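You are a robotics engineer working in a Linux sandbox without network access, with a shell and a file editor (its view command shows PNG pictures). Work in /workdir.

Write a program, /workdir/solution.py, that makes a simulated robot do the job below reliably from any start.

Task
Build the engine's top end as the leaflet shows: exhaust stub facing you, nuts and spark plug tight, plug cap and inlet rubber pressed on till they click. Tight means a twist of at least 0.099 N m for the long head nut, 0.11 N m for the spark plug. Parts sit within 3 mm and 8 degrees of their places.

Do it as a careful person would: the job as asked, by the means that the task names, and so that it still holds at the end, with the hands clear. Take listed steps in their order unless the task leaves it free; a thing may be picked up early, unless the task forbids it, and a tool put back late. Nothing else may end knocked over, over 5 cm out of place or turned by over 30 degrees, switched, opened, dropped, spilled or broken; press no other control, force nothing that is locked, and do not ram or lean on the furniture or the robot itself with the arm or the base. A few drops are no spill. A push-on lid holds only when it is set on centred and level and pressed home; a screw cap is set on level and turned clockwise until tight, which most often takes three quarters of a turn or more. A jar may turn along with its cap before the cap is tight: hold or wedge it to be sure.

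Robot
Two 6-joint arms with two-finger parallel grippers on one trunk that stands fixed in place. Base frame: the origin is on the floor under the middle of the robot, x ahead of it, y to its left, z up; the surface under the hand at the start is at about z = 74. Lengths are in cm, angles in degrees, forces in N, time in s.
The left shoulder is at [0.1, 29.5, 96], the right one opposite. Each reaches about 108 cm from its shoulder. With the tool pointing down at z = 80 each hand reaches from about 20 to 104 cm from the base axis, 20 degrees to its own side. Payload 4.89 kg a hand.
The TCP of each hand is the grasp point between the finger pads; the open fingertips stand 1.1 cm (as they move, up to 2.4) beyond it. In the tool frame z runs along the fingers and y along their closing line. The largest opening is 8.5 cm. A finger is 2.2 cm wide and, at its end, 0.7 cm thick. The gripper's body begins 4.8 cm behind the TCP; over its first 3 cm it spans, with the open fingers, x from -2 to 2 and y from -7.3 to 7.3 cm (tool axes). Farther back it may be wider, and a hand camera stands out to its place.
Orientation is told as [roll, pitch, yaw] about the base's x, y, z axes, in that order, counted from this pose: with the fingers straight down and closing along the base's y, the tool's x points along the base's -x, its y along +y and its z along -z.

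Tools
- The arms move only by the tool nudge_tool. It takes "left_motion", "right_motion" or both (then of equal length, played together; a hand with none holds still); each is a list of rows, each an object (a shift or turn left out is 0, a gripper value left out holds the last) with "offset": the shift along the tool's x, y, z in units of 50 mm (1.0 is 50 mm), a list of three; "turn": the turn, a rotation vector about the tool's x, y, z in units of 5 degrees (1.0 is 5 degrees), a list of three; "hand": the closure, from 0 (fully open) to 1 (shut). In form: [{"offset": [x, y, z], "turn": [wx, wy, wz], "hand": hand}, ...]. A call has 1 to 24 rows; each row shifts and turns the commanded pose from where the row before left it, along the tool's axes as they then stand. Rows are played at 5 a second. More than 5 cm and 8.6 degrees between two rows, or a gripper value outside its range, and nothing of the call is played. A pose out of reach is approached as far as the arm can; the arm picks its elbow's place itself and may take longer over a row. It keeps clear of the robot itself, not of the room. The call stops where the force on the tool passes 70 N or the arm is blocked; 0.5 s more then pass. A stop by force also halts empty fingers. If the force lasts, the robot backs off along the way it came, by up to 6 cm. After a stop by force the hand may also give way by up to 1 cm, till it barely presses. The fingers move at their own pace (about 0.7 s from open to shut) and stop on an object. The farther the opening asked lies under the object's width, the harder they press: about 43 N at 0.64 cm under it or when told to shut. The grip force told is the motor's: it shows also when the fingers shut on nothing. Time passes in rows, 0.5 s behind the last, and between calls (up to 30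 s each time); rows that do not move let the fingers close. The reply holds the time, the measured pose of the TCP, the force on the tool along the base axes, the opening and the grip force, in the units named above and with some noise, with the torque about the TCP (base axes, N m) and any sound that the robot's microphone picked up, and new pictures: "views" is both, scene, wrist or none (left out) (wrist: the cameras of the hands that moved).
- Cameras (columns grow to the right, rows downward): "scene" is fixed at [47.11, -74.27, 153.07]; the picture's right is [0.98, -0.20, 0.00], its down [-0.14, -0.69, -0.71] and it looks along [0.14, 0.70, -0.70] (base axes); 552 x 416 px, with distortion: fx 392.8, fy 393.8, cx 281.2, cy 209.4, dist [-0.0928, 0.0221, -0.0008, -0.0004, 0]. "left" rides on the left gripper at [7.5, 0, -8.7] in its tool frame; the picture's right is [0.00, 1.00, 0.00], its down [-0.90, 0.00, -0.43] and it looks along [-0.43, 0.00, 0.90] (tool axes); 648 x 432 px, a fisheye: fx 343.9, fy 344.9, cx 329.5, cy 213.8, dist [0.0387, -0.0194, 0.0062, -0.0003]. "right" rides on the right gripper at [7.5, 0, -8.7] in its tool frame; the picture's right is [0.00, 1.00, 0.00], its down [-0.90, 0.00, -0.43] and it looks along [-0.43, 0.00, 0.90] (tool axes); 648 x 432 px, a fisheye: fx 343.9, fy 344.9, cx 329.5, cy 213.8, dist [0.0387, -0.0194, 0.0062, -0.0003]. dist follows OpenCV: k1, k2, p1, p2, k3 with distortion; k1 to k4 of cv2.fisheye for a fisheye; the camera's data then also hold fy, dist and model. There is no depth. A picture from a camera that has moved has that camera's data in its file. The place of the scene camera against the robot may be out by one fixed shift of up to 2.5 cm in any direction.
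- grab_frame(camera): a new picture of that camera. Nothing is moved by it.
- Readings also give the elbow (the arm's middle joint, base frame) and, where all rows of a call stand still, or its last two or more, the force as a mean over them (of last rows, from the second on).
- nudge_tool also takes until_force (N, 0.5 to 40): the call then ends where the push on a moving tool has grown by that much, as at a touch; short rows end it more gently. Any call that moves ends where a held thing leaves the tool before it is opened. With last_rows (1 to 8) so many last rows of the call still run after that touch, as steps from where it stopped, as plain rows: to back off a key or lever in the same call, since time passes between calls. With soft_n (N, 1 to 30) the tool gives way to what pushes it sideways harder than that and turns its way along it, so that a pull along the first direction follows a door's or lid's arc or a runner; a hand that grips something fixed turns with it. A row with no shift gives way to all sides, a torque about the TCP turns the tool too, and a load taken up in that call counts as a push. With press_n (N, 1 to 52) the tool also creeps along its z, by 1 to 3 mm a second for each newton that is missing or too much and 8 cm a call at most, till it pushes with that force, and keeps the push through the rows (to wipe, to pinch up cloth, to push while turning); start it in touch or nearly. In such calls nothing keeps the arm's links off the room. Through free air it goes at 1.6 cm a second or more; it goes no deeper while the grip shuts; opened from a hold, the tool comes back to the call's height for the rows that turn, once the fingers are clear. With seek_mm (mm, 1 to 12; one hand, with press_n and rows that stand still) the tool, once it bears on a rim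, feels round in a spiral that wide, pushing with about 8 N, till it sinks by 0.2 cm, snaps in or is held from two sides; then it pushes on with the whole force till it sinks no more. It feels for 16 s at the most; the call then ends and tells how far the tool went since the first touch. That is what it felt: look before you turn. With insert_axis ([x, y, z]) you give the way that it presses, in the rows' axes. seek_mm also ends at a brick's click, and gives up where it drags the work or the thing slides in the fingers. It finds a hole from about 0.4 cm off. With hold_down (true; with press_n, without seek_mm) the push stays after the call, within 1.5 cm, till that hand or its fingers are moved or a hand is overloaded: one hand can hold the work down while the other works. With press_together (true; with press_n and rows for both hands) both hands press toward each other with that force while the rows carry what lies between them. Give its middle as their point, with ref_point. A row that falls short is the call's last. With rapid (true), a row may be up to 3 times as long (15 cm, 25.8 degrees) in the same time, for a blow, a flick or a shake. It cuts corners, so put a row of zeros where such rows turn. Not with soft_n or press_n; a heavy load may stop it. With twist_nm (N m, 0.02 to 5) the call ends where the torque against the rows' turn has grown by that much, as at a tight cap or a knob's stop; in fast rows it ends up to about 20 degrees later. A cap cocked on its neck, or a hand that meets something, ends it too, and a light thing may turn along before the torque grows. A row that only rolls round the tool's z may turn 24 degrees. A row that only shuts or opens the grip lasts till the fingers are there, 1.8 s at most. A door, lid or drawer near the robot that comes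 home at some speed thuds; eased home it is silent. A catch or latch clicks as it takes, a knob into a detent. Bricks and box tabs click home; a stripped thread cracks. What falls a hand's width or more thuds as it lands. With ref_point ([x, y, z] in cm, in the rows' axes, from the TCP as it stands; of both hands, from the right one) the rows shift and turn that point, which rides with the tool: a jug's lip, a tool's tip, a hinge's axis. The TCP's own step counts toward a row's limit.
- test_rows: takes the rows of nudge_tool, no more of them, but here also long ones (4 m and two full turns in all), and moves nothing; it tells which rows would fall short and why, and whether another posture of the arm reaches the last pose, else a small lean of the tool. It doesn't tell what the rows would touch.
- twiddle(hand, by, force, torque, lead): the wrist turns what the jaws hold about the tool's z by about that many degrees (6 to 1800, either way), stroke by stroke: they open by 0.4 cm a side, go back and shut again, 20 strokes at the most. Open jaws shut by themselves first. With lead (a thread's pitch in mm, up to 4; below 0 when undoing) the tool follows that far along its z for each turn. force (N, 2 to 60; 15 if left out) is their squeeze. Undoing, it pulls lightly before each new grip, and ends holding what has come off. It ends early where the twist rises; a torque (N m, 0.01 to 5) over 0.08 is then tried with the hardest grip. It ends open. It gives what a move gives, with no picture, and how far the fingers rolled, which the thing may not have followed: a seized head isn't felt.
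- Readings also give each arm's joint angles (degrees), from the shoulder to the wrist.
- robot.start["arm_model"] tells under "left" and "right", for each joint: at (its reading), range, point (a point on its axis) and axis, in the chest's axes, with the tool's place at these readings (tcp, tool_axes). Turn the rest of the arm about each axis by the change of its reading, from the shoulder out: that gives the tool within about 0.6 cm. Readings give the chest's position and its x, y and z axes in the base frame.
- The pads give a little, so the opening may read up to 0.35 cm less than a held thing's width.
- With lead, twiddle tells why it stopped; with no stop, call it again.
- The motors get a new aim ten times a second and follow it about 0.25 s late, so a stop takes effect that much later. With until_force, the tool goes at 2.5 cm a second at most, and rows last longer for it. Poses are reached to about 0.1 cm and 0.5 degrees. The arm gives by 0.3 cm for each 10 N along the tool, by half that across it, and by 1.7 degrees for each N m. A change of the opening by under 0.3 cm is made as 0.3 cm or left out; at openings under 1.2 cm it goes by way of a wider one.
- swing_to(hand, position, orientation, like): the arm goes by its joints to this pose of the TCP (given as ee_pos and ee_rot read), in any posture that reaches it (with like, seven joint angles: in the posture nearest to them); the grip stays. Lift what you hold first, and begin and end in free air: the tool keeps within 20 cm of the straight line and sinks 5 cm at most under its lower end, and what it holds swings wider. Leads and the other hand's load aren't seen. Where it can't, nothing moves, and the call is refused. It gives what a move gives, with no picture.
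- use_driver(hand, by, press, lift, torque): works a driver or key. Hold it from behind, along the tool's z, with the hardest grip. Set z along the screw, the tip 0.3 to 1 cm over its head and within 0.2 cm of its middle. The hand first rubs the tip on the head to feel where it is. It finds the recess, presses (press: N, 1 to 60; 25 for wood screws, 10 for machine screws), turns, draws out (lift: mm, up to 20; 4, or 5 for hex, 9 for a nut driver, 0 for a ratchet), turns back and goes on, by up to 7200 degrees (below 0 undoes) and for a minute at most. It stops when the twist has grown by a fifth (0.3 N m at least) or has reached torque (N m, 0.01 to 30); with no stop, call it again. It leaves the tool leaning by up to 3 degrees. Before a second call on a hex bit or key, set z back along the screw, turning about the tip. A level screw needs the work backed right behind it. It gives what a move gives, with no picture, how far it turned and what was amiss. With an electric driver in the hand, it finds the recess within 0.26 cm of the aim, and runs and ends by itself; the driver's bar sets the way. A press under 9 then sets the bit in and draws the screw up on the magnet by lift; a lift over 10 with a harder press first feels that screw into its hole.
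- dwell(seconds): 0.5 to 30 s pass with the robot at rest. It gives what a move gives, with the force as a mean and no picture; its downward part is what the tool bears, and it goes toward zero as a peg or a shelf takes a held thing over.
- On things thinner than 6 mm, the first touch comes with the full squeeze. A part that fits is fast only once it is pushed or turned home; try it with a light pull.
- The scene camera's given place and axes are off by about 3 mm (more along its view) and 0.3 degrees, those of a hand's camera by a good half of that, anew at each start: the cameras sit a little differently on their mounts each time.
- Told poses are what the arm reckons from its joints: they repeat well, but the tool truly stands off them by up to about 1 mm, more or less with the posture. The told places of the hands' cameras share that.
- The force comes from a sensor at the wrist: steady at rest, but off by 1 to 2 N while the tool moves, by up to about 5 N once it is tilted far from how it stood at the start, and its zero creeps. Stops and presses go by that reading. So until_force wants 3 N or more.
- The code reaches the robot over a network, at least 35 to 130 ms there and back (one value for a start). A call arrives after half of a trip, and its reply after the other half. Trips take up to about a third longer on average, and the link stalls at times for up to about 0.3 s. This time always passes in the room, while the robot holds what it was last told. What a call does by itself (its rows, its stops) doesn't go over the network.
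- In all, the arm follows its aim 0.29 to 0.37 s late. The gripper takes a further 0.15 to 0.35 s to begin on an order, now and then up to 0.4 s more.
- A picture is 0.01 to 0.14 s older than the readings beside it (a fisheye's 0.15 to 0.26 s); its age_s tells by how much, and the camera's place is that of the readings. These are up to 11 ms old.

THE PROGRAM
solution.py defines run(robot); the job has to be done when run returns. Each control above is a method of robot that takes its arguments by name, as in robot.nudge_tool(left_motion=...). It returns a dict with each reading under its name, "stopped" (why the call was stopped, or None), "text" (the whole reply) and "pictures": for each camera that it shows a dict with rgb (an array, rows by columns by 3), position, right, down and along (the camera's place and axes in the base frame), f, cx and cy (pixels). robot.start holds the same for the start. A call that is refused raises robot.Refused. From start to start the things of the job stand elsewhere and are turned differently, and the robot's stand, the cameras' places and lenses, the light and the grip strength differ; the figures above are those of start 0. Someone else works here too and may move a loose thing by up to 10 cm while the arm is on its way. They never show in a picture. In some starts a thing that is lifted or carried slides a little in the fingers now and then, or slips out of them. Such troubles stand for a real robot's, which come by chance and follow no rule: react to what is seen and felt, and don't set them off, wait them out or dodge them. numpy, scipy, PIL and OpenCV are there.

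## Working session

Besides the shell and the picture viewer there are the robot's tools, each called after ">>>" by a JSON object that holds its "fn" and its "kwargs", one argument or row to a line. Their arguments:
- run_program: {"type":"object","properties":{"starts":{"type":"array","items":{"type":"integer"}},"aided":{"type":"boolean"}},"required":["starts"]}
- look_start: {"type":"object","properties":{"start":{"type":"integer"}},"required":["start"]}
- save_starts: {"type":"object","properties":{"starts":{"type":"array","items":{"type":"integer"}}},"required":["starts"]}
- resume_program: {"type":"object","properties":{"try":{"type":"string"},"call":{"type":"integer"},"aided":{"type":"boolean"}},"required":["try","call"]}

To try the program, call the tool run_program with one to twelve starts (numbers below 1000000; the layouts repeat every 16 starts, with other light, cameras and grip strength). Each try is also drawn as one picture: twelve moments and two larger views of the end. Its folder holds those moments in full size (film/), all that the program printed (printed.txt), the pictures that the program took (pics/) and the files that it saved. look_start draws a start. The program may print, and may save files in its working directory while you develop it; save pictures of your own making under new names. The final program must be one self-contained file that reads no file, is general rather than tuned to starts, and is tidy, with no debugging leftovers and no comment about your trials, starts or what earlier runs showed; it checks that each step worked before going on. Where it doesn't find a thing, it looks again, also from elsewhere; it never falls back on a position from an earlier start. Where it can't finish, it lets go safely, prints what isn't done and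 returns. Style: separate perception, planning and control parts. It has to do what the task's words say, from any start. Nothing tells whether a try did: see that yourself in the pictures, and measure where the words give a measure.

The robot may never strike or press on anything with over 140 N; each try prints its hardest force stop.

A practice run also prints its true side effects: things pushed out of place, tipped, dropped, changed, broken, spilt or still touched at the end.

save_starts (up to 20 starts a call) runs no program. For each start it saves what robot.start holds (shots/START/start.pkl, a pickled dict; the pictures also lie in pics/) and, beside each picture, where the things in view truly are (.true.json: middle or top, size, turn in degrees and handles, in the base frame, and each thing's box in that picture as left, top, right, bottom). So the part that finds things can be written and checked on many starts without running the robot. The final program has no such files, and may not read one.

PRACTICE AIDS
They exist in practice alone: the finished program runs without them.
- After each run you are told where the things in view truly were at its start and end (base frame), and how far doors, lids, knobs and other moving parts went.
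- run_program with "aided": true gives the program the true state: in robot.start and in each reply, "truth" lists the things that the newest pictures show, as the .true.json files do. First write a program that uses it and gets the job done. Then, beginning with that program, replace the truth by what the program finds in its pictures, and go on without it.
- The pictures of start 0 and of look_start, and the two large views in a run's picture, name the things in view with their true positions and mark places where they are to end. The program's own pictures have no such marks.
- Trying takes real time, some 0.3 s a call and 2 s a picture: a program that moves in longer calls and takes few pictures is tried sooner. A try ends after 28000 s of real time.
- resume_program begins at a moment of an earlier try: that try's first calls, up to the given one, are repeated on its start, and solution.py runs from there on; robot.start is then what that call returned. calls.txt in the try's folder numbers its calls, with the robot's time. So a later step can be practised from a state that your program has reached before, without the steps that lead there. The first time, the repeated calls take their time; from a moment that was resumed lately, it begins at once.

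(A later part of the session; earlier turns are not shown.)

```bash
cd /workdir && cat src/d_find.py; cat dev/trace.py dev/chaos.py dev/lg.py
```

```text
# ======================================================================================
# Perception: finding the things of the job
# ======================================================================================

def measure_mount(views):
    """The camera's pose in the tool frame, from pictures that show the fully open fingers."""
    fitter = EdgeFitter(open_pad_edges(), views, riding=True, hand=False)
    rough = fitter.search([np.eye(4)], lattice(0.5, 0.05, (-0.4, -0.2, 0, 0.2, 0.4)), 1.0)[0][1]
    fit = fitter.refine(rough, (0.3, 0.3, 0.3, 0.15, 0.15, 0.15), (3, 2, 2, 1.5), about=CAMERA_MOUNT[:3, 3])
    return inverse(fit.pose) @ inverse(views[0].tool) @ views[0].camera


@dataclass(eq=False)
class Thing:
    kind: Kind
    pose: np.ndarray
    contrast: float = 1.0  # how its colour stands out
    support: float = 1.0   # the share of its edges that were seen
    fitted: bool = False

    @property
    def belief(self):
        return self.contrast * self.support ** self.kind.rigour

    @property
    def small(self):
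        """Whether it is light enough to give way to a finger."""
        return self.kind.little and not self.fitted

    @property
    def middle(self):
        return apply(self.pose, (0, 0, self.kind.height / 2))


class World:
    """What is known of the table and the things on it."""

    def __init__(self, table):
        self.table, self.outline, self.things = table, None, []

    def inland(self, spot):
        """How far a spot lies within the table's outline."""
        return np.inf if self.outline is None else cv2.pointPolygonTest(self.outline, (float(spot[0]), float(spot[1])), True)

    @property
    def engine(self):
        return self.loose(ENGINE)[0].pose

    @property
    def ledges(self):
        """The heights above the table at which a part may stay on the engine, as far as that is built."""
        kinds = [thing.kind for thing in self.things if thing.fitted]
        return (22.2, 22.85, 23.55) if HEAD in kinds else (20.8, 21.3) if BARREL in kinds else (DECK, PISTON_TOP)

    def loose(self, kind):
        return [thing for thing in self.things if thing.kind is kind and not thing.fitted]

    def placed(self, without=()):
        return [(thing.kind.shape, thing.pose) for thing in self.things if thing not in without]

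    def relief(self, without=()):
        """All that may hide a thing which lies on the table or on a slab."""
        return [(thing.kind.shape.relief if thing.kind in (ENGINE, BOARD, RACK) else thing.kind.shape, thing.pose)
                for thing in self.things if thing not in without]

    def floor(self, spots):
        """The height of the table, or of the slab on it, at these spots (x, y)."""
        spots = np.asarray(spots, float)[..., :2]
        heights = np.full(spots.shape[:-1], self.table)
        for thing in self.things:
            if thing.kind in (ENGINE, BOARD, RACK):
                local = (spots - thing.pose[:2, 3]) @ thing.pose[:2, :2]
                on = np.all((local > thing.kind.patch.min(0)) & (local < thing.kind.patch.max(0)), -1)
                heights = np.where(on, self.table + thing.kind.patch_height, heights)
        return heights


class Mosaic:
    """Views laid onto a level grid, in which patches of a kind's colour are looked for."""

    STEP = 0.25

    def __init__(self, views, low, high, table):
        self.views = views
        self.grid = np.stack(np.meshgrid(*(np.arange(a, b, self.STEP) for a, b in zip(low, high)), indexing='ij'), -1)
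        self.hands = [view.covered_by([(hand_shape(view.width), view.tool)]) for view in views]
        around = pose(np.r_[np.add(low, high) / 2, table])
        self.shades = []
        for view, hand in zip(views, self.hands):
            uv = view.project(apply(around, lattice(45, 1.5)))
            uv = uv[view.inside(uv) & (sample(hand, uv) == 0)]
            self.shades.append(view.shades(np.r_[uv, [view.centre]]))

    def layer(self, cue, heights, hiders):
        """The cue's mean over the views at these heights, and how well each cell is seen (0 to 1)."""
        points = np.dstack([self.grid, np.broadcast_to(heights, self.grid.shape[:2])])
        total, seen = 0.0, 1e-6
        for view, hand, shades in zip(self.views, self.hands, self.shades):
            clear = 1 - cv2.dilate(hand | view.covered_by(hiders), np.ones((3, 3))).astype(np.float32)
            uv = view.project(points)
            weight = sample(clear, uv) * view.inside(uv) * (2000 / np.sum((points - view.eye) ** 2, -1)) ** 1.5
            total = total + weight * sample(cue(*shades.transpose(2, 0, 1)).astype(np.float32), uv)
            seen = seen + weight
        return (total / seen).astype(np.float32), (seen / (seen + 0.3)).astype(np.float32)

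    def table_outline(self, table):
        """The rectangle round the largest plain area."""
        plain = ndimage.binary_opening(self.layer(greyish, table, [])[0] > 0.55, np.ones((9, 9)))
        labels, count = ndimage.label(plain)
        if count:
            cells = self.grid[labels == 1 + np.argmax(np.bincount(labels.flat)[1:])]
            return cv2.boxPoints(cv2.minAreaRect(cells.astype(np.float32)))
        return None

    def patches(self, kind, heights, hiders):
        """Where the kind's patch stands out most from its surroundings, as (contrast, x, y, yaw)."""
        layer, seen = self.layer(kind.cue, heights + kind.patch_height, hiders)
        size = np.linalg.norm(kind.patch, axis=1).max()
        moat = round(0.45 * kind.radius / self.STEP)
        rim = moat + int(np.clip(0.6 * size, 0.75, 1.75) / self.STEP)
        half = int(size / self.STEP) + rim + 1
        cells = np.mgrid[-half:half + 1, -half:half + 1]
        bearings, solid = np.degrees(np.arctan2(*cells)), np.hypot(*cells) * self.STEP >= kind.hole
        bands = [np.abs(wrap(bearings - a, 180)) < 23 for a in (0, 45, 90, 135)] if kind.yaws is ROUND else [1]

        def mean(kernel, slack):
            kernel = kernel / kernel.sum()
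            return cv2.filter2D(layer * seen, -1, kernel) / (cv2.filter2D(seen, -1, kernel) + slack)
        contrasts = []
        for yaw in kind.yaws:
            corners = kind.patch @ turn(Z, yaw)[:2, :2].T / self.STEP + half
            inside = cv2.fillConvexPoly(np.zeros(bearings.shape, np.float32), np.round(8 * corners[:, ::-1]).astype(np.int32), 1, shift=3)
            away = ndimage.distance_transform_edt(1 - inside)
            around = ((away > moat + 0.2) & (away < rim + 0.2)).astype(np.float32)
            contrasts.append(mean(inside * solid, 0.15) - np.max([mean(around * band, 0.01) for band in bands], 0))
        best, turned = np.max(contrasts, 0), np.take(kind.yaws, np.argmax(contrasts, 0))
        tops = (best == ndimage.maximum_filter(best, int(max(size, 1.2) / self.STEP) * 2 - 1)) & (best > 0.04)
        return list(zip(best[tops], *self.grid[tops].T, turned[tops]))


def rests(kind, world, x, y, yaw):
    """For each way in which a thing may rest on a level floor, its poses with its patch at x, y and turned by yaw."""
    floor = float(world.floor((x, y)))
    if not kind.radius:
        heights = [world.table] if kind.height == 0 else [floor] + [world.table + RAIL_TOP] * kind.flat
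        alike = range(0, int(kind.period), 360 if kind.yaws is FACING else kind.yaws.stop)
        return [[upright((x, y, z), yaw + a) for z in heights for a in alike]]
    turns = range(0, 180, 20) if kind.yaws is ROUND else (-12, 0, 12)
    ends = (0, 180) if kind in (PLUG, CAP) else (0,)
    on_side = [upright((x, y, floor), yaw + a + end) @ lying(kind.height, kind.radius) for a in turns for end in ends]
    on_end = [upright((x, y, floor), a) for a in np.arange(0, kind.period, 20)]
    return [on_side] if kind is PLUG else [on_side, on_end]


def views_of(point, views, hiders, most):
    """The nearest views that show a point."""
    def shows(view):
        spot = np.array([point])
        return view.inside(view.project(spot), 15)[0] and not view.behind_hand(spot)[0] and not hidden_by(hiders, spot, view.eye)[0]
    return sorted(filter(shows, views), key=lambda view: np.linalg.norm(view.eye - point))[:most]


def pixel_size(fitter, place):
    return np.mean([np.linalg.norm(view.eye - place[:3, 3]) / view.focal[0] for view in fitter.views])


def best_fit(fitter, starts, reach, freedom, heights=(0.0,)):
    """The best fit that grows from any of the starting poses, each of which may be off by `reach`."""
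    pixel = pixel_size(fitter, starts[0])
    blur = 1.5 if reach < 20 * pixel else 3.0
    rough = fitter.search(starts, lattice(reach, max(1.4 * blur * pixel, reach / 14), heights), blur, keep=3)
    return max((fitter.refine(place, freedom) for score, place in rough if score > 0.8 * rough[0][0] - 1e-9),
               key=lambda fit: fit.support)


def tumbles(kind, step=20):
    """Poses that cover all the ways in which a part may lie, with its middle over the origin and its lowest point level with it."""
    slants = range(0, 181 if kind in (BARREL, HEAD, PLUG, CAP) else 91, step)
    poses = [turn(level(bearing), slant) @ turn(Z, yaw) @ shift(z=-kind.height / 2) for slant in slants
             for bearing in np.linspace(0, 360, round(360 / step * math.sin(math.radians(slant))) + 1, endpoint=False)
             for yaw in np.arange(0, 1 if kind.radius else kind.period, 18)]
    return [shift(z=-apply(place, kind.shape.corners)[:, 2].min()) @ place for place in poses]


def wobbles(kind, place, degrees):
    """A pose, and the same turned both ways about each of the part's axes."""
    middle = place @ shift(z=kind.height / 2)
    return [place] + [middle @ turn(axis, a) @ shift(z=-kind.height / 2) for axis in (X, Y, Z) for a in (-degrees, degrees)]


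def fit_tumbled(kind, views, hiders, spot, reach, floors):
    """Fits a part that lies at any slant within `reach` of a spot (x, y), with its lowest point near one of these heights."""
    fitter, centre = EdgeFitter(kind.shape, views, kind.tint, hiders), shift(*spot, floors[0])
    pixel, step = pixel_size(fitter, centre), max(np.linalg.norm(np.ptp(kind.shape.box, axis=0)) / 13, 0.3)
    found = EdgeFitter(kind.shape, views, kind.tint).search(
        [centre @ tumble for tumble in tumbles(kind)], lattice(reach, step, np.subtract(floors, floors[0])), round(step / pixel / 1.5), 12)
    for share, keep in ((0.5, 8), (0.35, 5), (0.2, 3)):
        starts = [wobble for _, place in found for wobble in wobbles(kind, place, 18 * share)]
        found = fitter.search(starts, share * step * lattice(1, 1, (-1, 0, 1)), max(1, round(share * step / pixel / 1.3)), keep)
    starts = [place @ turn(Z, a) for _, place in found for a in ((0, 20, 40) if kind.period == 60 else (0,))]
    fits = [fitter.refine(place, (0.5, 0.5, 0.5, 8, 8, 8)) for place in starts]
    return max((replace(fit, support=fit.support * min(1, fit.count / (0.4 * len(kind.shape.points)))) for fit in fits),
               key=lambda fit: fit.support)


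def fit_loose(kind, views, world, spot, reach, hiders, leaning):
    """Fits a thing that rests near spot (x, y, yaw): on a level floor, or `leaning` if that suits the pictures far better."""
    fitter = EdgeFitter(kind.shape, views, kind.tint, hiders)
    best = max((best_fit(fitter, starts, reach, (0.5, 0.5, 0.03, 0.3, 0.3, 8)) for starts in rests(kind, world, *spot)),
               key=lambda fit: fit.support)
    if leaning and best.support < (0.85 if kind.radius else 0.65):
        floors = world.table + np.arange(0, RAIL_TOP + 0.1, 0.42 if kind.little else 0.85)
        tumbled = fit_tumbled(kind, views, hiders, spot[:2], 1.5 if kind.little else 4, floors)
        sunk = apply(tumbled.pose, kind.shape.corners)[:, 2].min() < world.table - 0.4
        if tumbled.support > max(best.support + 0.1, 0.68 if kind.little else 0.5) and not sunk:
            return tumbled
    return best


def is_apart(thing, placed):
    """Whether a rod keeps out of these (shape, pose) pairs, as a real one must."""
    radius = thing.kind.radius
    return not radius or all(shape.distance(apply(inverse(place), [thing.middle]))[0] > 0.7 * radius for shape, place in placed)


def detect(kind, mosaic, world, most, near=None):
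    """Things that may be of this kind and are not known yet, the likeliest first. Close views give a point to look `near`."""
    ignored = [thing for thing in world.things if thing.kind in (BOARD, RACK) and kind.height < 0.5]
    hiders = world.relief(ignored)
    floors = [world.floor(mosaic.grid) if kind.little else world.table] + [world.table + RAIL_TOP] * kind.flat
    patches = [patch for floor in floors for patch in mosaic.patches(kind, floor, hiders) if kind is LEAFLET or world.inland(patch[1:3]) > 0]
    patches.sort(key=lambda patch: -patch[0] * (1 if near is None else 1 + 5 / (1 + flat_distance(patch[1:3], near) ** 2 / 4)))
    things = []
    for contrast, x, y, yaw in patches[:most * len(floors)]:
        views = views_of((x, y, world.floor((x, y)) + kind.patch_height + 0.3), mosaic.views, hiders if kind.little else [], 4)
        if views:
            leaning = near is not None and len(views) > 1 and (contrast > 0.12 or not kind.little)
            fit = fit_loose(kind, views, world, (x, y, yaw), {ENGINE: 5, LEAFLET: 8}.get(kind, 1.2), hiders, leaning)
            thing = Thing(kind, fit.pose, contrast, fit.support)
            if is_apart(thing, hiders):
                things.append(thing)
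                if near is not None and is_sure(thing) and flat_distance(thing.middle, near) < 1:
                    break
    things.sort(key=lambda thing: -thing.belief)
    return [thing for i, thing in enumerate(things) if all(flat_distance(thing.middle, better.middle) > 1 for better in things[:i])]


def detect_aloft(kind, views, world):
    """The part of this kind that has stayed on top of the engine, or None."""
    floors = world.table + (np.array(world.ledges) if kind.little else np.arange(min(world.ledges), STUD_TOP + 1))
    fits = [fit_tumbled(kind, views, world.placed(), spot[:2], 2.0, floors) for spot in apply(world.engine, lattice(3.6, 3.6))]
    things = [Thing(kind, fit.pose, 0.5, fit.support) for fit in fits if fit.support > 0.6]
    return max((thing for thing in things if is_apart(thing, world.placed())), key=lambda thing: thing.support, default=None)


def is_sure(thing):
    """Whether a find from close views can be trusted."""
    return thing.support > 0.45 and (thing.belief > 0.1 or not thing.small) or thing.support > 0.6 and thing.belief > 0.05


def fit_again(thing, view, world):
    """The fit of a known thing that is seen from a new place, near where it was."""
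    fitter = EdgeFitter(thing.kind.shape, [view], thing.kind.tint, world.relief([thing]))
    return best_fit(fitter, [thing.pose], 0.4, (0.2, 0.2, 0.005, 0.1, 0.1, 1))


def fit_held(kind, view, hold):
    """The fit of a held part in the tool frame: near `hold`, unless the picture plainly shows that it has slid down."""
    fitter = EdgeFitter(SQUEEZED_RUBBER if kind is RUBBER else kind.shape, [view], kind.tint, riding=True)
    if kind is RUBBER:
        hold = hold @ turn(Z, heading(hold[1]) - 90)
    holds = [hold @ turn(Z, a) for a in ((0, 15, 30, 45) if kind.period == 60 else (0,))]
    holds.append(fitter.search(holds, np.outer(np.linspace(-0.25, 0.25, 11), X), 1.0)[0][1])
    steady = max((fitter.refine(place, (0.15, 0.03, 0.01, 0.5, 1, 0.5), (3, 2, 2, 1.5)) for place in holds),
                 key=lambda fit: fit.support - 0.3 * gap(fit.pose, hold)[0])
    if steady.support > 0.65:
        return steady
    pads, down = shift(z=fingertip(view.width) - 0.5), -view.tool[2, :3] * [1, 0, 1]
    starts = [pads @ turn(Y, a) @ inverse(pads) @ moved(steady.pose, k * down) for a in range(-24, 25, 6) for k in (0.2, 0.5, 0.8, 1.1)]
    rough = fitter.search(starts, lattice(0.2, 0.05)[:, [0, 2, 1]], 1.0, keep=5)
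    slid = max((fitter.refine(place, (0.2, 0.03, 0.2, 0.5, 4, 0.5), (3, 2, 2, 1.5)) for _, place in rough), key=lambda fit: fit.support)
    return slid if slid.support > steady.support + 0.3 and slid.count > 0.8 * steady.count else steady


def fit_engine(views, world, hiders=()):
    """The fit of the crankcase with the barrel and the head as far as they are on."""
    body = [thing for thing in world.things if thing.kind is ENGINE or thing.fitted and thing.kind in (BARREL, HEAD)]
    shape = Assembly([(thing.kind.shape, inverse(world.engine) @ thing.pose) for thing in body])
    fitter = EdgeFitter(shape, views, others=world.placed(body) + list(hiders))
    return best_fit(fitter, [world.engine], 0.5, (0.3, 0.3, 0.01, 0.03, 0.03, 0.3))


# ---- dev tracing (never part of the final program)
import pickle, time as _time, traceback
np.set_printoptions(precision=2, suppress=True, linewidth=200)
_LOG = open('log.txt', 'w'); _S = {'n': 0, 'views': 0, 'link': None, 'job': None}
def log(*a):
    t = _S['link'].readings.get('time', 0) if _S['link'] else 0
    print('%4d %6.1f' % (_S['n'], t), *a, file=_LOG, flush=True)
def _short(r):
    t = r['text']
    keep = [l for l in t.split('\n') if not any(l.startswith(k) for k in ('left_', 'right_', 'left joints', 'right joints', 'chest', 'time', 'stops'))]
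    return ' | '.join(keep).replace("the force on the tool changed by as much as was asked; the commanded pose now lies on the row's line, as far along as the tool got", 'TOUCH')[:260]
_call = Link.call
def call(self, name, **kw):
    _S['link'] = self; r = _call(self, name, **kw); _S['n'] += 1
    side = 'left' if 'left_motion' in kw else 'right' if 'right_motion' in kw else None
    txt = _short(r) if name != 'grab_frame' else ''
    if side and (len(kw) > 1 or txt or any('hand' in row for row in kw[side + '_motion'])):
        log('   .', side[0], len(kw[side + '_motion']), {k: v for k, v in kw.items() if k not in (side + '_motion', 'insert_axis')} or '', np.array(r[side + '_ee_pos']), 'w', r[side + '_width'], 'g', r[side + '_grasp_force'], 'F', np.array(r[side + '_contact_force']), 'Tz', r[side + '_wrist_torque'][2], txt)
    elif 'heard' in txt: log('   .', name, txt)
    if name == 'grab_frame': _S['pic'] = r['pictures'][kw['camera']]
    return r
Link.call = call
_look = Arm.look
def look(self):
    v = _look(self); _S['views'] += 1; v.n = _S['views']; p = _S['pic']
    d = dict(jpg=cv2.imencode('.png', np.asarray(p['rgb'], np.uint8))[1], f=p['f'], fy=p['fy'], cx=p['cx'], cy=p['cy'], dist=p['dist'], camera=v.camera, tool=v.tool, width=v.width, side=self.side)
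    if _S['job']: d['world'] = [(t.kind.name, t.pose, t.fitted) for t in _S['job'].world.things]
    if self.load: d['load'] = self.load.kind.name, self.load.hold
    with open('views.pkl', 'ab') as f: pickle.dump(d, f)
    return v
Arm.look = look
def _pose(p): return '%s z%s y%.0f' % (p[:3, 3], p[:3, 2], heading(p[:3, 0]))
def _wrap(owner, name, after=None, before=None):
    f = owner[name] if isinstance(owner, dict) else getattr(owner, name)
    def g(*a, **k):
        if before: log(before(*a, **k))
        r = f(*a, **k)
        if after: log(after(r, *a, **k))
        return r
    if isinstance(owner, dict): owner[name] = g
    else: setattr(owner, name, g)
_G = globals()
_wrap(_G, 'detect', lambda r, kind, m, *a: 'detect %s v%s: ' % (kind.name, [v.n for v in m.views][-2:]) + '; '.join('%s c%.2f s%.2f%s' % (t.middle, t.contrast, t.support, ' z%.2f' % t.pose[2, 2] if kind.height else '') for t in r))
_wrap(_G, 'fit_again', lambda r, t, v, w: 'again v%d s%.2f/%.2f d%s' % (v.n, r.support, t.support, r.pose[:3, 3] - t.pose[:3, 3]))
_wrap(_G, 'fit_held', lambda r, k, v, h: 'held v%d s%.2f n%d d%s a%.1f' % (v.n, r.support, r.count, r.pose[:3, 3] - h[:3, 3], angle_between(r.pose[:3, 2], h[:3, 2])))
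_wrap(_G, 'fit_engine', lambda r, vs, w, *a: 'engine v%d s%.2f n%d d%s y%.2f' % (vs[-1].n, r.support, r.count, r.pose[:3, 3] - w.engine[:3, 3], heading(r.pose[:3, 0])))
#_wrap(_G, 'fit_on_engine', lambda r, p, f, vs, w: 'ON v%d %s s%.2f n%d off%s lean%.1f' % (vs[-1].n, p.kind.name, r.support, r.count, r.pose[:3, 3] - (*p.spot, p.seat), angle_between(r.pose[:3, 2], Z)))
_wrap(Job, 'plan', lambda r, j, t, p, *a: 'plan %s %s' % (r[0].side, ('cost %.2f lean %.0f open %.1f direct %s' % (r[1][0].cost, angle_between(r[1][0].tool[:3, 2], -Z), r[1][0].opening, r[2])) if r[1] else 'NONE'))
_wrap(Job, 'install', before=lambda j, p: '==== %s %s' % (p.kind.name, p.spot))
_wrap(Handler, 'aim_at', lambda r, h, arm, p: 'aimed lean %.0f err %s' % (angle_between(arm.tool[:3, 2], -Z), (inverse(r[1]) @ arm.tool @ arm.load.hold)[:3, 3] - (*p.spot, p.entry + .3)))
_wrap(Handler, 'lower', lambda r, h, arm, p, e: 'lowered %s' % ((inverse(e) @ arm.tool @ arm.load.hold)[:3, 3] - (*p.spot, 0)))
_wrap(Handler, 'put_down', lambda r, *a: 'put down ' + _pose(r.pose))
_wrap(Spanner, 'twist', lambda r, s: 'twist %.3f w%.2f' % (r, s.arm.width))
_wrap(Spanner, 'tighten', lambda r, s: 'tightened %s' % r)
for _n in ('press_on_top', 'seat_dowel', 'screw'): _wrap(Fastener, _n, lambda r, *a, n=_n: 'done %s %s' % (n, r), lambda *a, n=_n: '-- ' + n)
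_follow = Arm.follow
def follow(self, route, target, width=None):
    try: _follow(self, route, target, width)
    except Setback: log('   route', np.array(route).round(0).tolist(), 'target', _pose(target), 'at', _pose(self.tool), self.joints); raise
Arm.follow = follow
_init = Setback.__init__
def _setback(self, *a): _init(self, *a); log('SETBACK', *a)
Setback.__init__ = _setback
def run(robot):
    t0 = _time.time(); job = _S['job'] = Job(robot)
    try: job.run()
    except Exception: log(traceback.format_exc()); print(traceback.format_exc()[-700:])
    print('calls', _S['n'], 'views', _S['views'], 'real %.0f cpu %.0f' % (_time.time() - t0, _time.process_time()))
_wrap(_G, 'detect_aloft', lambda r, k, vs, w: 'aloft %s v%s: %s' % (k.name, [v.n for v in vs], r and '%s z%.2f s%.2f' % (r.middle, r.pose[2, 2], r.support)))
_wrap(Handler, 'shove', lambda r, h, t: 'shoved to %s' % t.middle, lambda h, t: '-- shove %s' % t.middle)
_wrap(Handler, 'pick', before=lambda h, a, t, g: '-- pick %s z%.2f%s' % (t.middle, t.pose[2, 2], ' shallow' * int(g[0].shallow)))


# ---- dev only: lets parts fall on purpose, to practise getting them back
import random
CHAOS = {'p': 0.5, 'armed': False, 'rng': None, 'kind': None}
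TRUE = {'green gasket': 'green', 'copper gasket': 'copper', 'barrel': 'barrel', 'head': 'cylinder head', 'dowel': 'dowel', 'washer': 'washer', 'head nut': 'nut', 'spark plug': 'spark', 'plug cap': 'cap', 'inlet rubber': 'rubber'}
_call3 = Link.call
def call3(self, name, **kw):
    r = _call3(self, name, **kw)
    if r.get('truth') and CHAOS['kind'] and name == 'grab_frame':
        T = r['truth']['things'] if isinstance(r['truth'], dict) else r['truth']
        s = '; '.join('%s t%s' % (t['centre'], t.get('tilt', 0)) for t in T if TRUE[CHAOS['kind'].name] in t['name'] and tuple(t['centre']) not in CHAOS['seen'])
        CHAOS['seen'] |= {tuple(t['centre']) for t in T}
        if s and not any(a.load for a in _S['job'].crew.arms): log('TRUE', s)
    return r
CHAOS['seen'] = set()
Link.call = call3
_play = Arm.play
def play(self, rows, **options):
    if CHAOS['armed'] and CHAOS.get('following') and self.load and len(rows) > 6:
        CHAOS['armed'] = False
        k = CHAOS['rng'].randint(2, len(rows) - 1)
        rows = [dict(r) for r in rows[:k]]; rows[max(k - 3, 0)]['hand'] = self.closure(self.width + 1.0)
        _play(self, rows); r = _play(self, [{'hand': 1.0}, {}])
        log('DROP', self.load.kind.name, self.tool[:3, 3], 'rel', apply(inverse(_S['job'].world.engine), self.tool[:3, 3]))
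        return dict(r, stopped='dropped on purpose')
    return _play(self, rows, **options)
Arm.play = play
_aim = Handler.aim_at
def aim_at(self, arm, place):
    CHAOS['following'] = True
    try: return _aim(self, arm, place)
    finally: CHAOS['following'] = False
Handler.aim_at = aim_at
_install = Job.install
def install(self, place):
    CHAOS['rng'] = CHAOS['rng'] or random.Random(int(1000 * self.world.engine[0, 3]))
    CHAOS['armed'] = CHAOS['rng'].random() < {GREEN: .8, COPPER: .8, WASHER: .5, NUT: .3, BARREL: .5, HEAD: .5}.get(place.kind, CHAOS['p']); CHAOS['kind'] = place.kind
    dropped = CHAOS['armed']
    try:
        _install(self, place); log('RESULT', place.kind.name, 'dropped' if dropped else '', 'ok')
    except Exception as e:
        log('RESULT', place.kind.name, 'dropped' if dropped else '', 'FAILED', e if isinstance(e, Setback) else traceback.format_exc())
        if place.kind in (BARREL, HEAD, PLUG): raise
        self.free_hands()
Job.install = install
_persist = Job.persist
def persist(self, attempts, step):
    with contextlib.redirect_stdout(None): return _persist(self, min(attempts, 6), step)
Job.persist = persist
"""lg.py RUN from to [d(ots)] [width] : lines of a log between two call numbers, capped"""
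import sys,glob,re
L=open(glob.glob(f'/workdir/runs/{sys.argv[1]}*/log.txt')[0]).read().split('\n'); a,b=int(sys.argv[2]),int(sys.argv[3]); dots='d' in sys.argv[4:5]; w=int(sys.argv[5]) if len(sys.argv)>5 else 150
out=[]
for l in L:
    m=re.match(r' *(\d+) +[\d.]+ (.*)',l)
    if m and a<=int(m[1])<=b and (dots or not m[2].startswith('   .')) and not m[2].startswith('   route'): out.append(m[1]+' '+re.sub(' +',' ',re.sub(r'hardest press.*|the commanded pose.*','',m[2]))[:w])
print('\n'.join(out[:45])+('\n...' if len(out)>45 else ''))
```

```bash
cd /workdir && cat src/e_plan3_grasp.py src/e_plan2_sight.py
```

```text
# ======================================================================================
# Planning: how to take a part, set it in its place and turn it
# ======================================================================================

@dataclass(frozen=True)
class Handle:
    """Where the fingers close on a part that stands upright."""
    width: float          # what the jaws close on
    height: float         # the spot between the pads ...
    depth: float          # ... and how far below it the fingers may reach
    leans: tuple          # how the fingers may lean about their closing line
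    aside: float = 0.0    # a part with a bore is taken by its wall, this far from its middle
    bare: float = 0.0     # taken from the side, this much of its foot stays clear of the fingers
    squeeze: float = 0.0  # the opening asked for


HANDLES = {RUBBER: Handle(3.56, 2.1, 0.9, (0, 15, 30), bare=0.6, squeeze=3.1),
           DOWEL: Handle(1.12, 1.1, 0.85, (24, 32, 0), bare=-0.3),
           GREEN: Handle(2.23, 0.1, 0.3, (0, 25, 45), aside=3.27),
           BARREL: Handle(2.77, 6.2, 0.9, (0, 10, 25, 45), aside=3.42),
           COPPER: Handle(1.94, 0.1, 0.27, (0, 25, 45), aside=3.03),
           HEAD: Handle(2.81, 2.05, 0.62, (0, 10, 20)),
           WASHER: Handle(1.6, 0.1, 0.52, (0, 14, 26)),
           NUT: Handle(1.4, 2.1, 1.1, (0, 15, 30), bare=0.75),
           PLUG: Handle(1.12, 4.0, 1.1, (0, 15, 30), bare=2.9),
           CAP: Handle(2.0, 3.3, 1.3, (0, 15, 30), bare=1.5)}


@dataclass
class Grip:
    part: np.ndarray        # the part's pose, or one that looks the same
    tool: np.ndarray
    width: float
    cost: float
    span: float = 0.0       # given if the part may turn as the jaws close: what they have to open round
    shallow: bool = False   # the fingertips have to touch the floor beside the part
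    opening: float = 0.0
    back: np.ndarray = None  # the direction from which the hand comes

    @property
    def hold(self):
        return inverse(self.tool) @ self.part


def pinch(frame, lean, depth, width):
    """The tool closing along the frame's y on its origin, the lowest corner of the fingers `depth` below that."""
    sine, cosine = math.sin(math.radians(abs(lean))), math.cos(math.radians(lean))
    beside = min(1.1, 0.5 * depth / max(sine, 1e-6))
    beyond = (depth - beside * sine) / cosine
    return frame @ DOWN @ turn(Y, lean) @ shift(x=math.copysign(1.1 - beside, lean), z=beyond - fingertip(width))


def fingertips_on(frame, lean, width):
    """The tool closing along the frame's y, with the lowest part of its rounded fingertips at the origin."""
    return frame @ DOWN @ turn(Y, lean) @ shift(x=0.8 * np.sign(lean), z=-fingertip(width))


def both_ways(leans):
    return sorted({sign * lean for lean in leans for sign in (-1, 1)})


def standing_grips(kind, part, floor):
    """Grips from the part's top side. A thin part on a floor is taken with the corners of leaning fingers."""
    handle = HANDLES[kind]
    step = 90 if handle.aside else 180 if kind is HEAD else 15
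    for yaw, side in itertools.product(range(0, 360, step), both_ways([handle.aside])):
        frame = part @ turn(Z, yaw) @ shift(0, side, handle.height)
        room = frame[2, 3] - floor
        shallow, depth = room < 0.25, handle.depth if kind.radius else min(handle.depth, room - 0.02)
        leans = (25, 33) if shallow else handle.leans
        for lean in both_ways(leans):
            tool = (fingertips_on(moved(frame, (0.2 - room) * Z), lean, handle.width) if shallow
                    else pinch(frame, lean, depth, handle.width))
            cost = 0.1 * leans.index(abs(lean)) + 0.05 * (lean < 0) + 2 * abs(frame[2, 1]) + shallow
            yield Grip(part, tool, handle.width, cost + abs(lean) / 30 * bool(handle.aside), shallow=shallow)


def lying_grips(kind, part):
    """Grips from the side that lean toward the part's top."""
    handle, axis = HANDLES[kind], part[:3, 2]
    depth = min(kind.radius - 0.12, 1.3)
    for roll, sense, lean in itertools.product((0, -12, 12), (-1, 1), (30, 40, 20, 10, 50)):
        frame = pose(part[:3, 3], np.c_[sense * axis, unit(np.cross(Z, sense * axis)), unit(Z - axis[2] * axis)])
        lower_finger = (handle.width / 2 + 1.0) * math.sin(math.radians(abs(roll)))
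        tool = pinch(frame @ turn(X, roll), sense * lean, depth - lower_finger, handle.width)
        corners = apply(inverse(part) @ tool, [(x, 0, fingertip(handle.width)) for x in (-1.1, 1.1)])
        cost = abs(roll) / 20 + abs(lean - 33) / 60 + 0.35 * (sense > 0)
        if depth - lower_finger > 0.35:
            yield Grip(part, moved(tool, (handle.bare - corners[:, 2].min()) * axis), handle.width, cost)


def moving_grips(thing):
    """Grips from all sides on a small part, which only serve to move it."""
    kind, axis = thing.kind, thing.pose[:3, 2]
    width, depth = HANDLES[kind].width, min(kind.radius - 0.12, 1.3)
    ends = both_ways((0, 0.3 * kind.height)) if abs(axis[2]) < 0.7 else [0]
    for yaw, lean, roll, end in itertools.product(np.arange(0, 360, 22.5), both_ways(range(0, 61, 12)), (0, -10, 10), ends):
        frame = upright(thing.middle + end * axis, heading(axis) + yaw) @ turn(X, roll)
        along = min(abs(frame[:3, 1] @ axis), 1.0)
        across = math.sqrt(1 - along ** 2)
        span = round(2 * (kind.height * along + 2 * kind.radius * across) + 0.2) / 2
        bite = depth - (span / 2 + 1.1) * math.sin(math.radians(abs(roll)))
        if bite > 0.1 and (along < 0.5 or not end):
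            cost = 1 + abs(lean) / 60 + 1.5 * along * across + abs(roll) / 20 + 0.4 * (end != 0)
            yield Grip(thing.pose, pinch(frame, lean, bite, width), width, cost, span)


def shunning(grips, failures):
    """The grips, dearer where they are like a tool pose that has failed."""
    def alike(tool, other):
        return gap(tool, other)[0] < 2 and abs(tool[:3, 1] @ other[:3, 1]) > 0.92 and tool[:3, 2] @ other[:3, 2] > 0.95
    grips = [replace(grip, cost=grip.cost + 0.6 * sum(alike(grip.tool, other) for other in failures)) for grip in grips]
    return sorted(grips, key=lambda grip: grip.cost)


def grips_of(thing, floor):
    """The ways to take a thing for fitting, the best first. A plain tube may go on with either end."""
    kind, parts = thing.kind, [thing.pose]
    if kind in (RUBBER, DOWEL, NUT):
        parts.append(thing.pose @ shift(z=kind.height) @ turn(X, 180))
    grips = []
    for part in parts:
        if part[2, 2] > (0.7 if kind.radius else -0.3):
            grips += standing_grips(kind, part, floor)
        elif kind.radius and part[2, 2] > -0.7:
            grips += lying_grips(kind, part)
    return sorted(grips, key=lambda grip: grip.cost)


def way_out(tool, back, length=5.0):
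    """Tool poses that rise a little and then draw back."""
    return [moved(tool, offset) for offset in (0 * Z, 0.5 * Z, *(0.8 * Z + k * length * back for k in (0, 0.3, 0.6, 1)))]


def rooms_along(planner, ways):
    """The clearance at each pose of some ways of equal length; minus infinity past a block or where the joints can't follow."""
    ways = np.asarray(ways)
    joints = planner.kinematics.solve(ways).reshape(*ways.shape[:2], -1)
    with np.errstate(invalid='ignore'):
        free = np.abs(np.diff(joints, axis=1)).max((1, 2)) < 60
    rooms = np.full(ways.shape[:2], -np.inf)
    for k in range(ways.shape[1]):
        rooms[free, k] = planner.clearance(joints[free, k])
        free &= rooms[:, k] > -0.25
    return rooms, joints


def strain(joints):
    """A cost for a posture in which the arm is nearly stretched out."""
    return max(0.0, 1 - joints[2] / 40)


def clear_grips(planner_for, grips, joints):
    """Those of the grips that the hand can come to, each with its opening and way, the best first.

    planner_for(widths, small) gives a planner for these openings among the large things, or among the small ones.
    """
    found = []
    for (width, span), play in itertools.product({(grip.width, grip.span) for grip in grips}, (1.4, 0.8)):
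        options = [replace(grip, opening=min((span or width) + play, FULL_OPENING), back=back) for grip in grips
                   if grip.span == span for back in ([Z] if grip.tool[2, 2] < -0.99 else [Z, -grip.tool[:3, 2]])]
        ways = [way_out(grip.tool, grip.back) for grip in options]
        rooms, postures = rooms_along(planner_for((width, options[0].opening), False), ways)
        good = np.flatnonzero(rooms.min(1) > -0.06)
        if len(good):
            crowding = rooms_along(planner_for((options[0].opening,), True), np.take(ways, good, 0))[0].min(1)
            for i, beside in zip(good, crowding):
                options[i].cost += (2 * max(0, 0.5 - rooms[i, 1:].min()) + 0.5 * (rooms[i, 0] < 0) + 0.3 * (play < 1)
                                    + 1.5 * ramp(-beside, -0.4, 0.2) + 0.5 * strain(postures[i, 0])
                                    + Planner.length(joints, postures[i, -1]) / 1500)
                found.append(options[i])
    return sorted(found, key=lambda grip: grip.cost)


@dataclass
class Setting:
    frame: np.ndarray   # the part's pose on the crankcase, at height 0
    opening: float
    back: np.ndarray
    cost: float

    def tool(self, engine, height, hold):
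        return engine @ shift(z=height) @ self.frame @ inverse(hold)


HOVER = 2.0


def settings_for(planner_for, place, engine, hold, width, joints):
    """The ways in which a held part can be lowered into its place and let go, the best first."""
    kind = place.kind
    tips = [(0, 0)] + [(way, lean) for lean in {WASHER: (6, 12), COPPER: (3,), GREEN: (3,)}.get(kind, ()) for way in range(-45, 46, 45)]
    frames = [(shift(*place.spot) @ turn(level(way + 270), lean) @ turn(Z, yaw), lean / 12)
              for way, lean in tips for yaw in np.arange(0, 360, 15 if kind.period < 90 else kind.period)]
    opening = width + (1.3 if HANDLES[kind].aside or kind is RUBBER else 0.9)
    options, ways = [], []
    for frame, cost in frames:
        setting = Setting(frame, opening, Z, cost)
        down = [setting.tool(engine, height, hold) for height in np.linspace(place.entry + HOVER, place.release, 5)]
        for back in [Z] + ([-down[-1][:3, 2]] if kind.radius else []):
            options.append(replace(setting, back=back))
            ways.append(down + [moved(down[-1], k * back) for k in (1.5, 3, 5)])
    rooms, postures = rooms_along(planner_for((width, opening), False), ways)
    found = []
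    for setting, room, posture in zip(options, rooms, postures):
        if room.min() > -0.06:
            setting.cost += (2 * max(0, 0.5 - room.min()) + 0.1 * max(0, 1.5 - room[-1]) + 0.5 * strain(posture[0])
                             + Planner.length(joints, posture[0]) / 1000)
            found.append(setting)
    return sorted(found, key=lambda setting: setting.cost)


def direct_grips(planner_for, grips, place, engine, joints):
    """Those of the clear grips in which the part can go straight to its place, the best first."""
    costs, found = {}, []
    for grip in grips:
        alike = tuple(np.round(grip.hold[:3, 0 if place.kind.period == 360 else 2:], 1).flat)
        if alike not in costs:
            settings = settings_for(planner_for, place, engine, grip.hold, grip.width, joints)
            costs[alike] = settings[0].cost if settings else None
        if costs[alike] is not None:
            found.append(replace(grip, cost=grip.cost + costs[alike]))
    return sorted(found, key=lambda grip: grip.cost)


def free_spots(world, near, size):
    """Spots on the bare table, clear of its edge and of the things on it, the nearest first."""
    spots = np.r_[near[:2], world.table] + lattice(45, 3)
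    room = np.min([shape.distance(apply(inverse(place), spots + height * Z)) - 0.3 * height
                   for shape, place in world.placed() for height in (0.5, 4, 8)]
                  + [[world.inland(spot) - 2 for spot in spots]], 0) - size
    costs = np.linalg.norm(spots - near, axis=1) / 30 + np.maximum(6 - room, 0)
    return [spots[i] for i in np.argsort(costs) if room[i] > 1.5]


def grips_at(spot, kind, grip, hold):
    """A held part brought down over a spot and turned in several ways: a rod as it was taken, any other part level."""
    axis = Z if kind.radius else grip.part[:3, 2]
    part = turn(np.cross(axis, Z), angle_between(axis, Z)) @ pose(axes=grip.part[:3, :3]) @ shift(z=-kind.height / 2)
    tool, hand = part @ inverse(hold), hand_spheres(grip.width)
    lowest = min(apply(part, kind.shape.corners)[:, 2].min(), (apply(tool, hand[:, :3])[:, 2] - hand[:, 3]).min())
    moves = (upright(spot, yaw) @ shift(z=-lowest) for yaw in range(0, 360, 45))
    return [replace(grip, part=move @ part, tool=move @ tool, cost=0.0) for move in moves]


@dataclass
class Shove:
    tool: np.ndarray   # the shut fingers behind the part
    sweep: np.ndarray  # how they go from there
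    back: np.ndarray
    cost: float

    @property
    def way(self):
        return [moved(self.tool, k * self.sweep) for k in (0, 0.2, 0.4, 0.6, 0.8)] + way_out(moved(self.tool, self.sweep), self.back)


def openness(planner, spot):
    """The share of some plain grips in which the hand can come to a spot."""
    tools = [upright(spot, yaw) @ turn(Y, lean) @ DOWN @ shift(z=-3.5) for yaw in range(0, 360, 30) for lean in (-30, 0, 30)]
    return float(np.mean(planner.clearance(planner.kinematics.solve(tools)) > 0.2))


def escapes(planner, world, thing):
    """The level ways along which a part can be pushed to where the hand gets at it, with their costs."""
    found = []
    for bearing in np.arange(0, 360, 7.5):
        track = thing.middle + np.outer(np.arange(13), level(bearing))
        gaps = np.min([shape.distance(apply(inverse(place), track)) for shape, place in world.placed([thing])], 0)
        free = gaps > min(gaps[0], np.ptp(thing.kind.shape.box, axis=0)[0] / 2) - 0.2
        ends = [(length / 30 - 2 * math.sqrt(openness(planner, track[length])), length) for length in (4, 8, 12)
                if free[:length + 1].all() and world.inland(track[length]) > 6]
        if ends and min(ends)[0] < 0:
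            found.append((min(ends)[0], min(ends)[1] * level(bearing)))
    return found


def slants_at(planner, spot):
    """Some poses of the shut fingers, with their tips at the origin, in which the hand can come near a spot."""
    tools = np.array([turn(level(bearing), slant) @ DOWN @ turn(Z, spin) @ shift(z=-fingertip(0))
                      for slant in range(7, 57, 7) for bearing in range(0, 360, 10) for spin in range(0, 360, 20)])
    fitting = np.zeros(len(tools), bool)
    for bearing in range(0, 360, 90):
        fitting[~fitting] = planner.clearance(planner.kinematics.solve(pose(spot + 0.7 * level(bearing)) @ tools[~fitting])) > 0.3
    return tools[fitting][::fitting.sum() // 150 + 1]


def shove_start(thing, tool, way, aside, height):
    """Where the shut fingers begin a shove: on top of a flat part, or behind any other at this height. May be None."""
    hand = hand_spheres(0.0)
    centres = apply(tool, hand[:, :3])
    lowest = min(centres - hand[:, 3:] * Z, key=lambda point: point[2])
    if thing.kind.flat:
        return moved(tool, thing.middle + HANDLES[thing.kind].aside * unit(way) + 0.2 * Z - lowest)
    tips = (*thing.middle[:2], height - lowest[2]) + aside * unit(np.cross(Z, way)) - np.outer(np.arange(12, 0, -0.4), unit(way))
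    touching = (thing.kind.shape.distance(apply(inverse(thing.pose), tips[:, None] + centres), 3) - hand[:, 3]).min(1) < 0.1
    return moved(tool, tips[np.argmax(touching) - 2]) if touching.any() and not touching[:2].any() and lowest[2] > -0.9 else None


def shoves_for(planner_for, world, thing, joints):
    """The ways in which the shut fingers can push, rake or drag a part out of a corner, the best first."""
    planner, draw = planner_for((0.0,), False), np.random.default_rng(0)
    bottom = max(apply(thing.pose, thing.kind.shape.corners)[:, 2].min(), float(world.floor(thing.middle)))
    ways, tools, options = escapes(planner, world, thing), slants_at(planner, thing.middle + Z), []
    for _ in range(min(4000, 8 * len(ways) * len(tools))):
        (cost, way), tool = ways[draw.integers(len(ways))], draw.choice(tools)
        aside, lift = draw.uniform((-1.4, 0.2), (1.4, 0.55))
        start = shove_start(thing, tool, way, aside, bottom + lift)
        if start is not None:
            options.append(Shove(start, way, Z, cost + 1 + tool[2, 2] + 0.7 * abs(aside) + lift))
    rooms = planner.clearance(planner.kinematics.solve([shove.tool for shove in options]))
    options = sorted(itertools.compress(options, rooms > 0), key=lambda shove: shove.cost)[:900]
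    options = [replace(shove, back=back) for shove in options for back in (Z, -shove.tool[:3, 2])]
    if not options:
        return []
    rooms, postures = rooms_along(planner, [way_out(shove.tool, shove.back)[::-1] + shove.way for shove in options])
    return sorted((replace(shove, cost=shove.cost + 3 * max(0, 0.2 - room.min()) + max(map(strain, posture))
                           + Planner.length(joints, posture[0]) / 1500)
                   for shove, room, posture in zip(options, rooms, postures) if room.min() > 0), key=lambda shove: shove.cost)


DOWEL_OVERLAP, ASTRIDE_STUD = 0.5, 0.5


def seated_grips(thing):
    """Grips on the end of a seated dowel, whose stud passes beside the hand."""
    width, top = HANDLES[DOWEL].width, thing.pose @ shift(z=DOWEL.height - DOWEL_OVERLAP)
    return [Grip(thing.pose, fingertips_on(top @ turn(Z, yaw), lean, width), width, abs(abs(lean) - 24) / 60)
            for yaw in range(0, 360, 15) for lean in both_ways((22, 30, 40))]


def pushes_for(planner_for, thing, joints):
    """Tool poses with the fingertips just above a part's top, the best first."""
    width = 2.2 if thing.kind is RUBBER else 0.0
    top = thing.pose @ shift(z=thing.kind.height + 1.5)
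    options = [Grip(thing.pose, fingertips_on(top @ turn(Z, yaw), lean, width), width, abs(lean) / 15, opening=width, back=Z)
               for yaw in range(0, 360, 30) for lean in both_ways((0, 8, 16, 25))]
    ways = [[moved(push.tool, -1.8 * Z)] + way_out(push.tool, Z) for push in options]
    rooms, postures = rooms_along(planner_for((width,), False), ways)
    return sorted((replace(push, cost=push.cost + strain(posture[-1]) + Planner.length(joints, posture[-1]) / 1000)
                   for push, room, posture in zip(options, rooms, postures) if room.min() > 0), key=lambda push: push.cost)


@dataclass(frozen=True)
class Thread:
    """How a part is screwed on."""
    flats: float   # its width across the flats
    height: float  # how far above its seat the fingers end
    pace: float    # degrees a row

    @property
    def opening(self):
        return self.flats * 2 / math.sqrt(3) + 0.9


SNAPPING = (RUBBER, CAP)
THREADS = {NUT: Thread(1.3, 1.8, 24.0), PLUG: Thread(2.1, 1.7, 15.0)}


@dataclass
class Stroke:
    """The way of the fingers clockwise round a screwed part, by `sweep`."""
    axis: np.ndarray  # the part's frame at the stroke's start
    grip: np.ndarray  # the tool in that frame
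    sweep: float
    cost: float
    back = Z

    @property
    def upright(self):
        return self.grip[2, 2] < -0.999

    def tool(self, angle):
        return self.axis @ turn(Z, -angle) @ self.grip

    def angle_of(self, tool):
        return wrap(-heading((inverse(self.axis) @ tool @ inverse(self.grip))[:3, 0]) - 60) + 60


def strokes_for(planner_for, seat, thread, joints):
    """The strokes that can turn a part whose seat is at this pose, the best first."""
    options = [Stroke(seat @ turn(Z, start), pinch(shift(z=thread.height + 0.8), lean, 0.8, thread.flats), sweep,
                      0.3 * (lean != 0) + abs(lean) / 40 + (120 - sweep) / 60)
               for lean in both_ways((0, 8, 14, 22, 30)) for sweep in (120, 90, 60) for start in range(0, 360, 15)]
    ways = [[stroke.tool(share * (stroke.sweep + 8)) for share in np.linspace(1, 0, 9)] + way_out(stroke.tool(0), Z)[3:]
            for stroke in options]
    rooms, postures = rooms_along(planner_for((thread.flats, thread.opening), False), ways)
    return sorted((replace(stroke, cost=stroke.cost + 2 * max(0, 0.4 - room.min()) + 1.5 * max(map(strain, posture[:9]))
                           + Planner.length(joints, posture[-1]) / 1000)
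                   for stroke, room, posture in zip(options, rooms, postures) if room.min() > 0), key=lambda stroke: stroke.cost)


def load_spheres(kind, hold):
    """Spheres in the tool frame that cover a held part."""
    low, high = kind.shape.box
    radius = min(0.7, kind.height / 2 + 0.2)
    spans = [np.linspace(a + 0.5 * radius, b - 0.5 * radius, math.ceil((b - a) / 2.4) + 1) for a, b in zip(low, high)]
    points = apply(hold, list(itertools.product(*spans)))
    return np.c_[points, np.full(len(points), radius)]


# ======================================================================================
# Planning: where to look from
# ======================================================================================

def camera_poses(eyes, target, aside=6.0):
    """Camera poses at each eye, in every roll, with the target a little off the middle, away from the fingers."""
    cameras = []
    for eye in eyes:
        ahead = unit(target - eye)
        for roll in range(0, 360, 30):
            right = unit(np.cross(level(roll), ahead))
            cameras.append(pose(eye, np.c_[right, np.cross(ahead, right), ahead]))
    return np.array(cameras) @ turn(X, -aside)


def vantages(planner, mount, joints, target, eyes, costs, hiders=()):
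    """Tool poses from which the camera has a free sight of the target, the handiest first."""
    eyes, costs = np.asarray(eyes), np.asarray(costs, float)
    rim = target + np.r_[[np.zeros(3)], np.c_[circle(0.9, corners=4), np.zeros(4)]]
    costs = costs + [3 * np.mean(hidden_by(hiders, rim, eye)) for eye in eyes]
    tools = camera_poses(eyes, target) @ inverse(mount)
    postures = planner.kinematics.solve(tools)
    costs = np.repeat(costs, len(tools) // len(eyes)) + np.linalg.norm((postures - joints) * Planner.WEIGHTS, axis=1) / 200
    order = [i for i in np.argsort(costs) if np.isfinite(costs[i])]
    for first in range(0, len(order), 40):
        batch = order[first:first + 40]
        yield from (tools[i] for i, room in zip(batch, planner.clearance(postures[batch])) if room >= 2.0)


def close_eyes(target, distance, taken):
    """Places for the camera round a target, with their costs; those far from the views already taken are cheap."""
    eyes, costs = [], []
    for farther, slant, bearing in itertools.product((0, 4, 9), (12, 25, 38, 50), range(0, 360, 30)):
        way = apply(turn(level(bearing), slant), Z)
        apart = min((angle_between(way, view.eye - target) for view in taken), default=90)
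        eyes.append(target + (distance + farther) * way)
        costs.append(farther / 10 + abs(slant - 25) / 50 + max(0, 38 - apart) / 12)
    return eyes, costs
```

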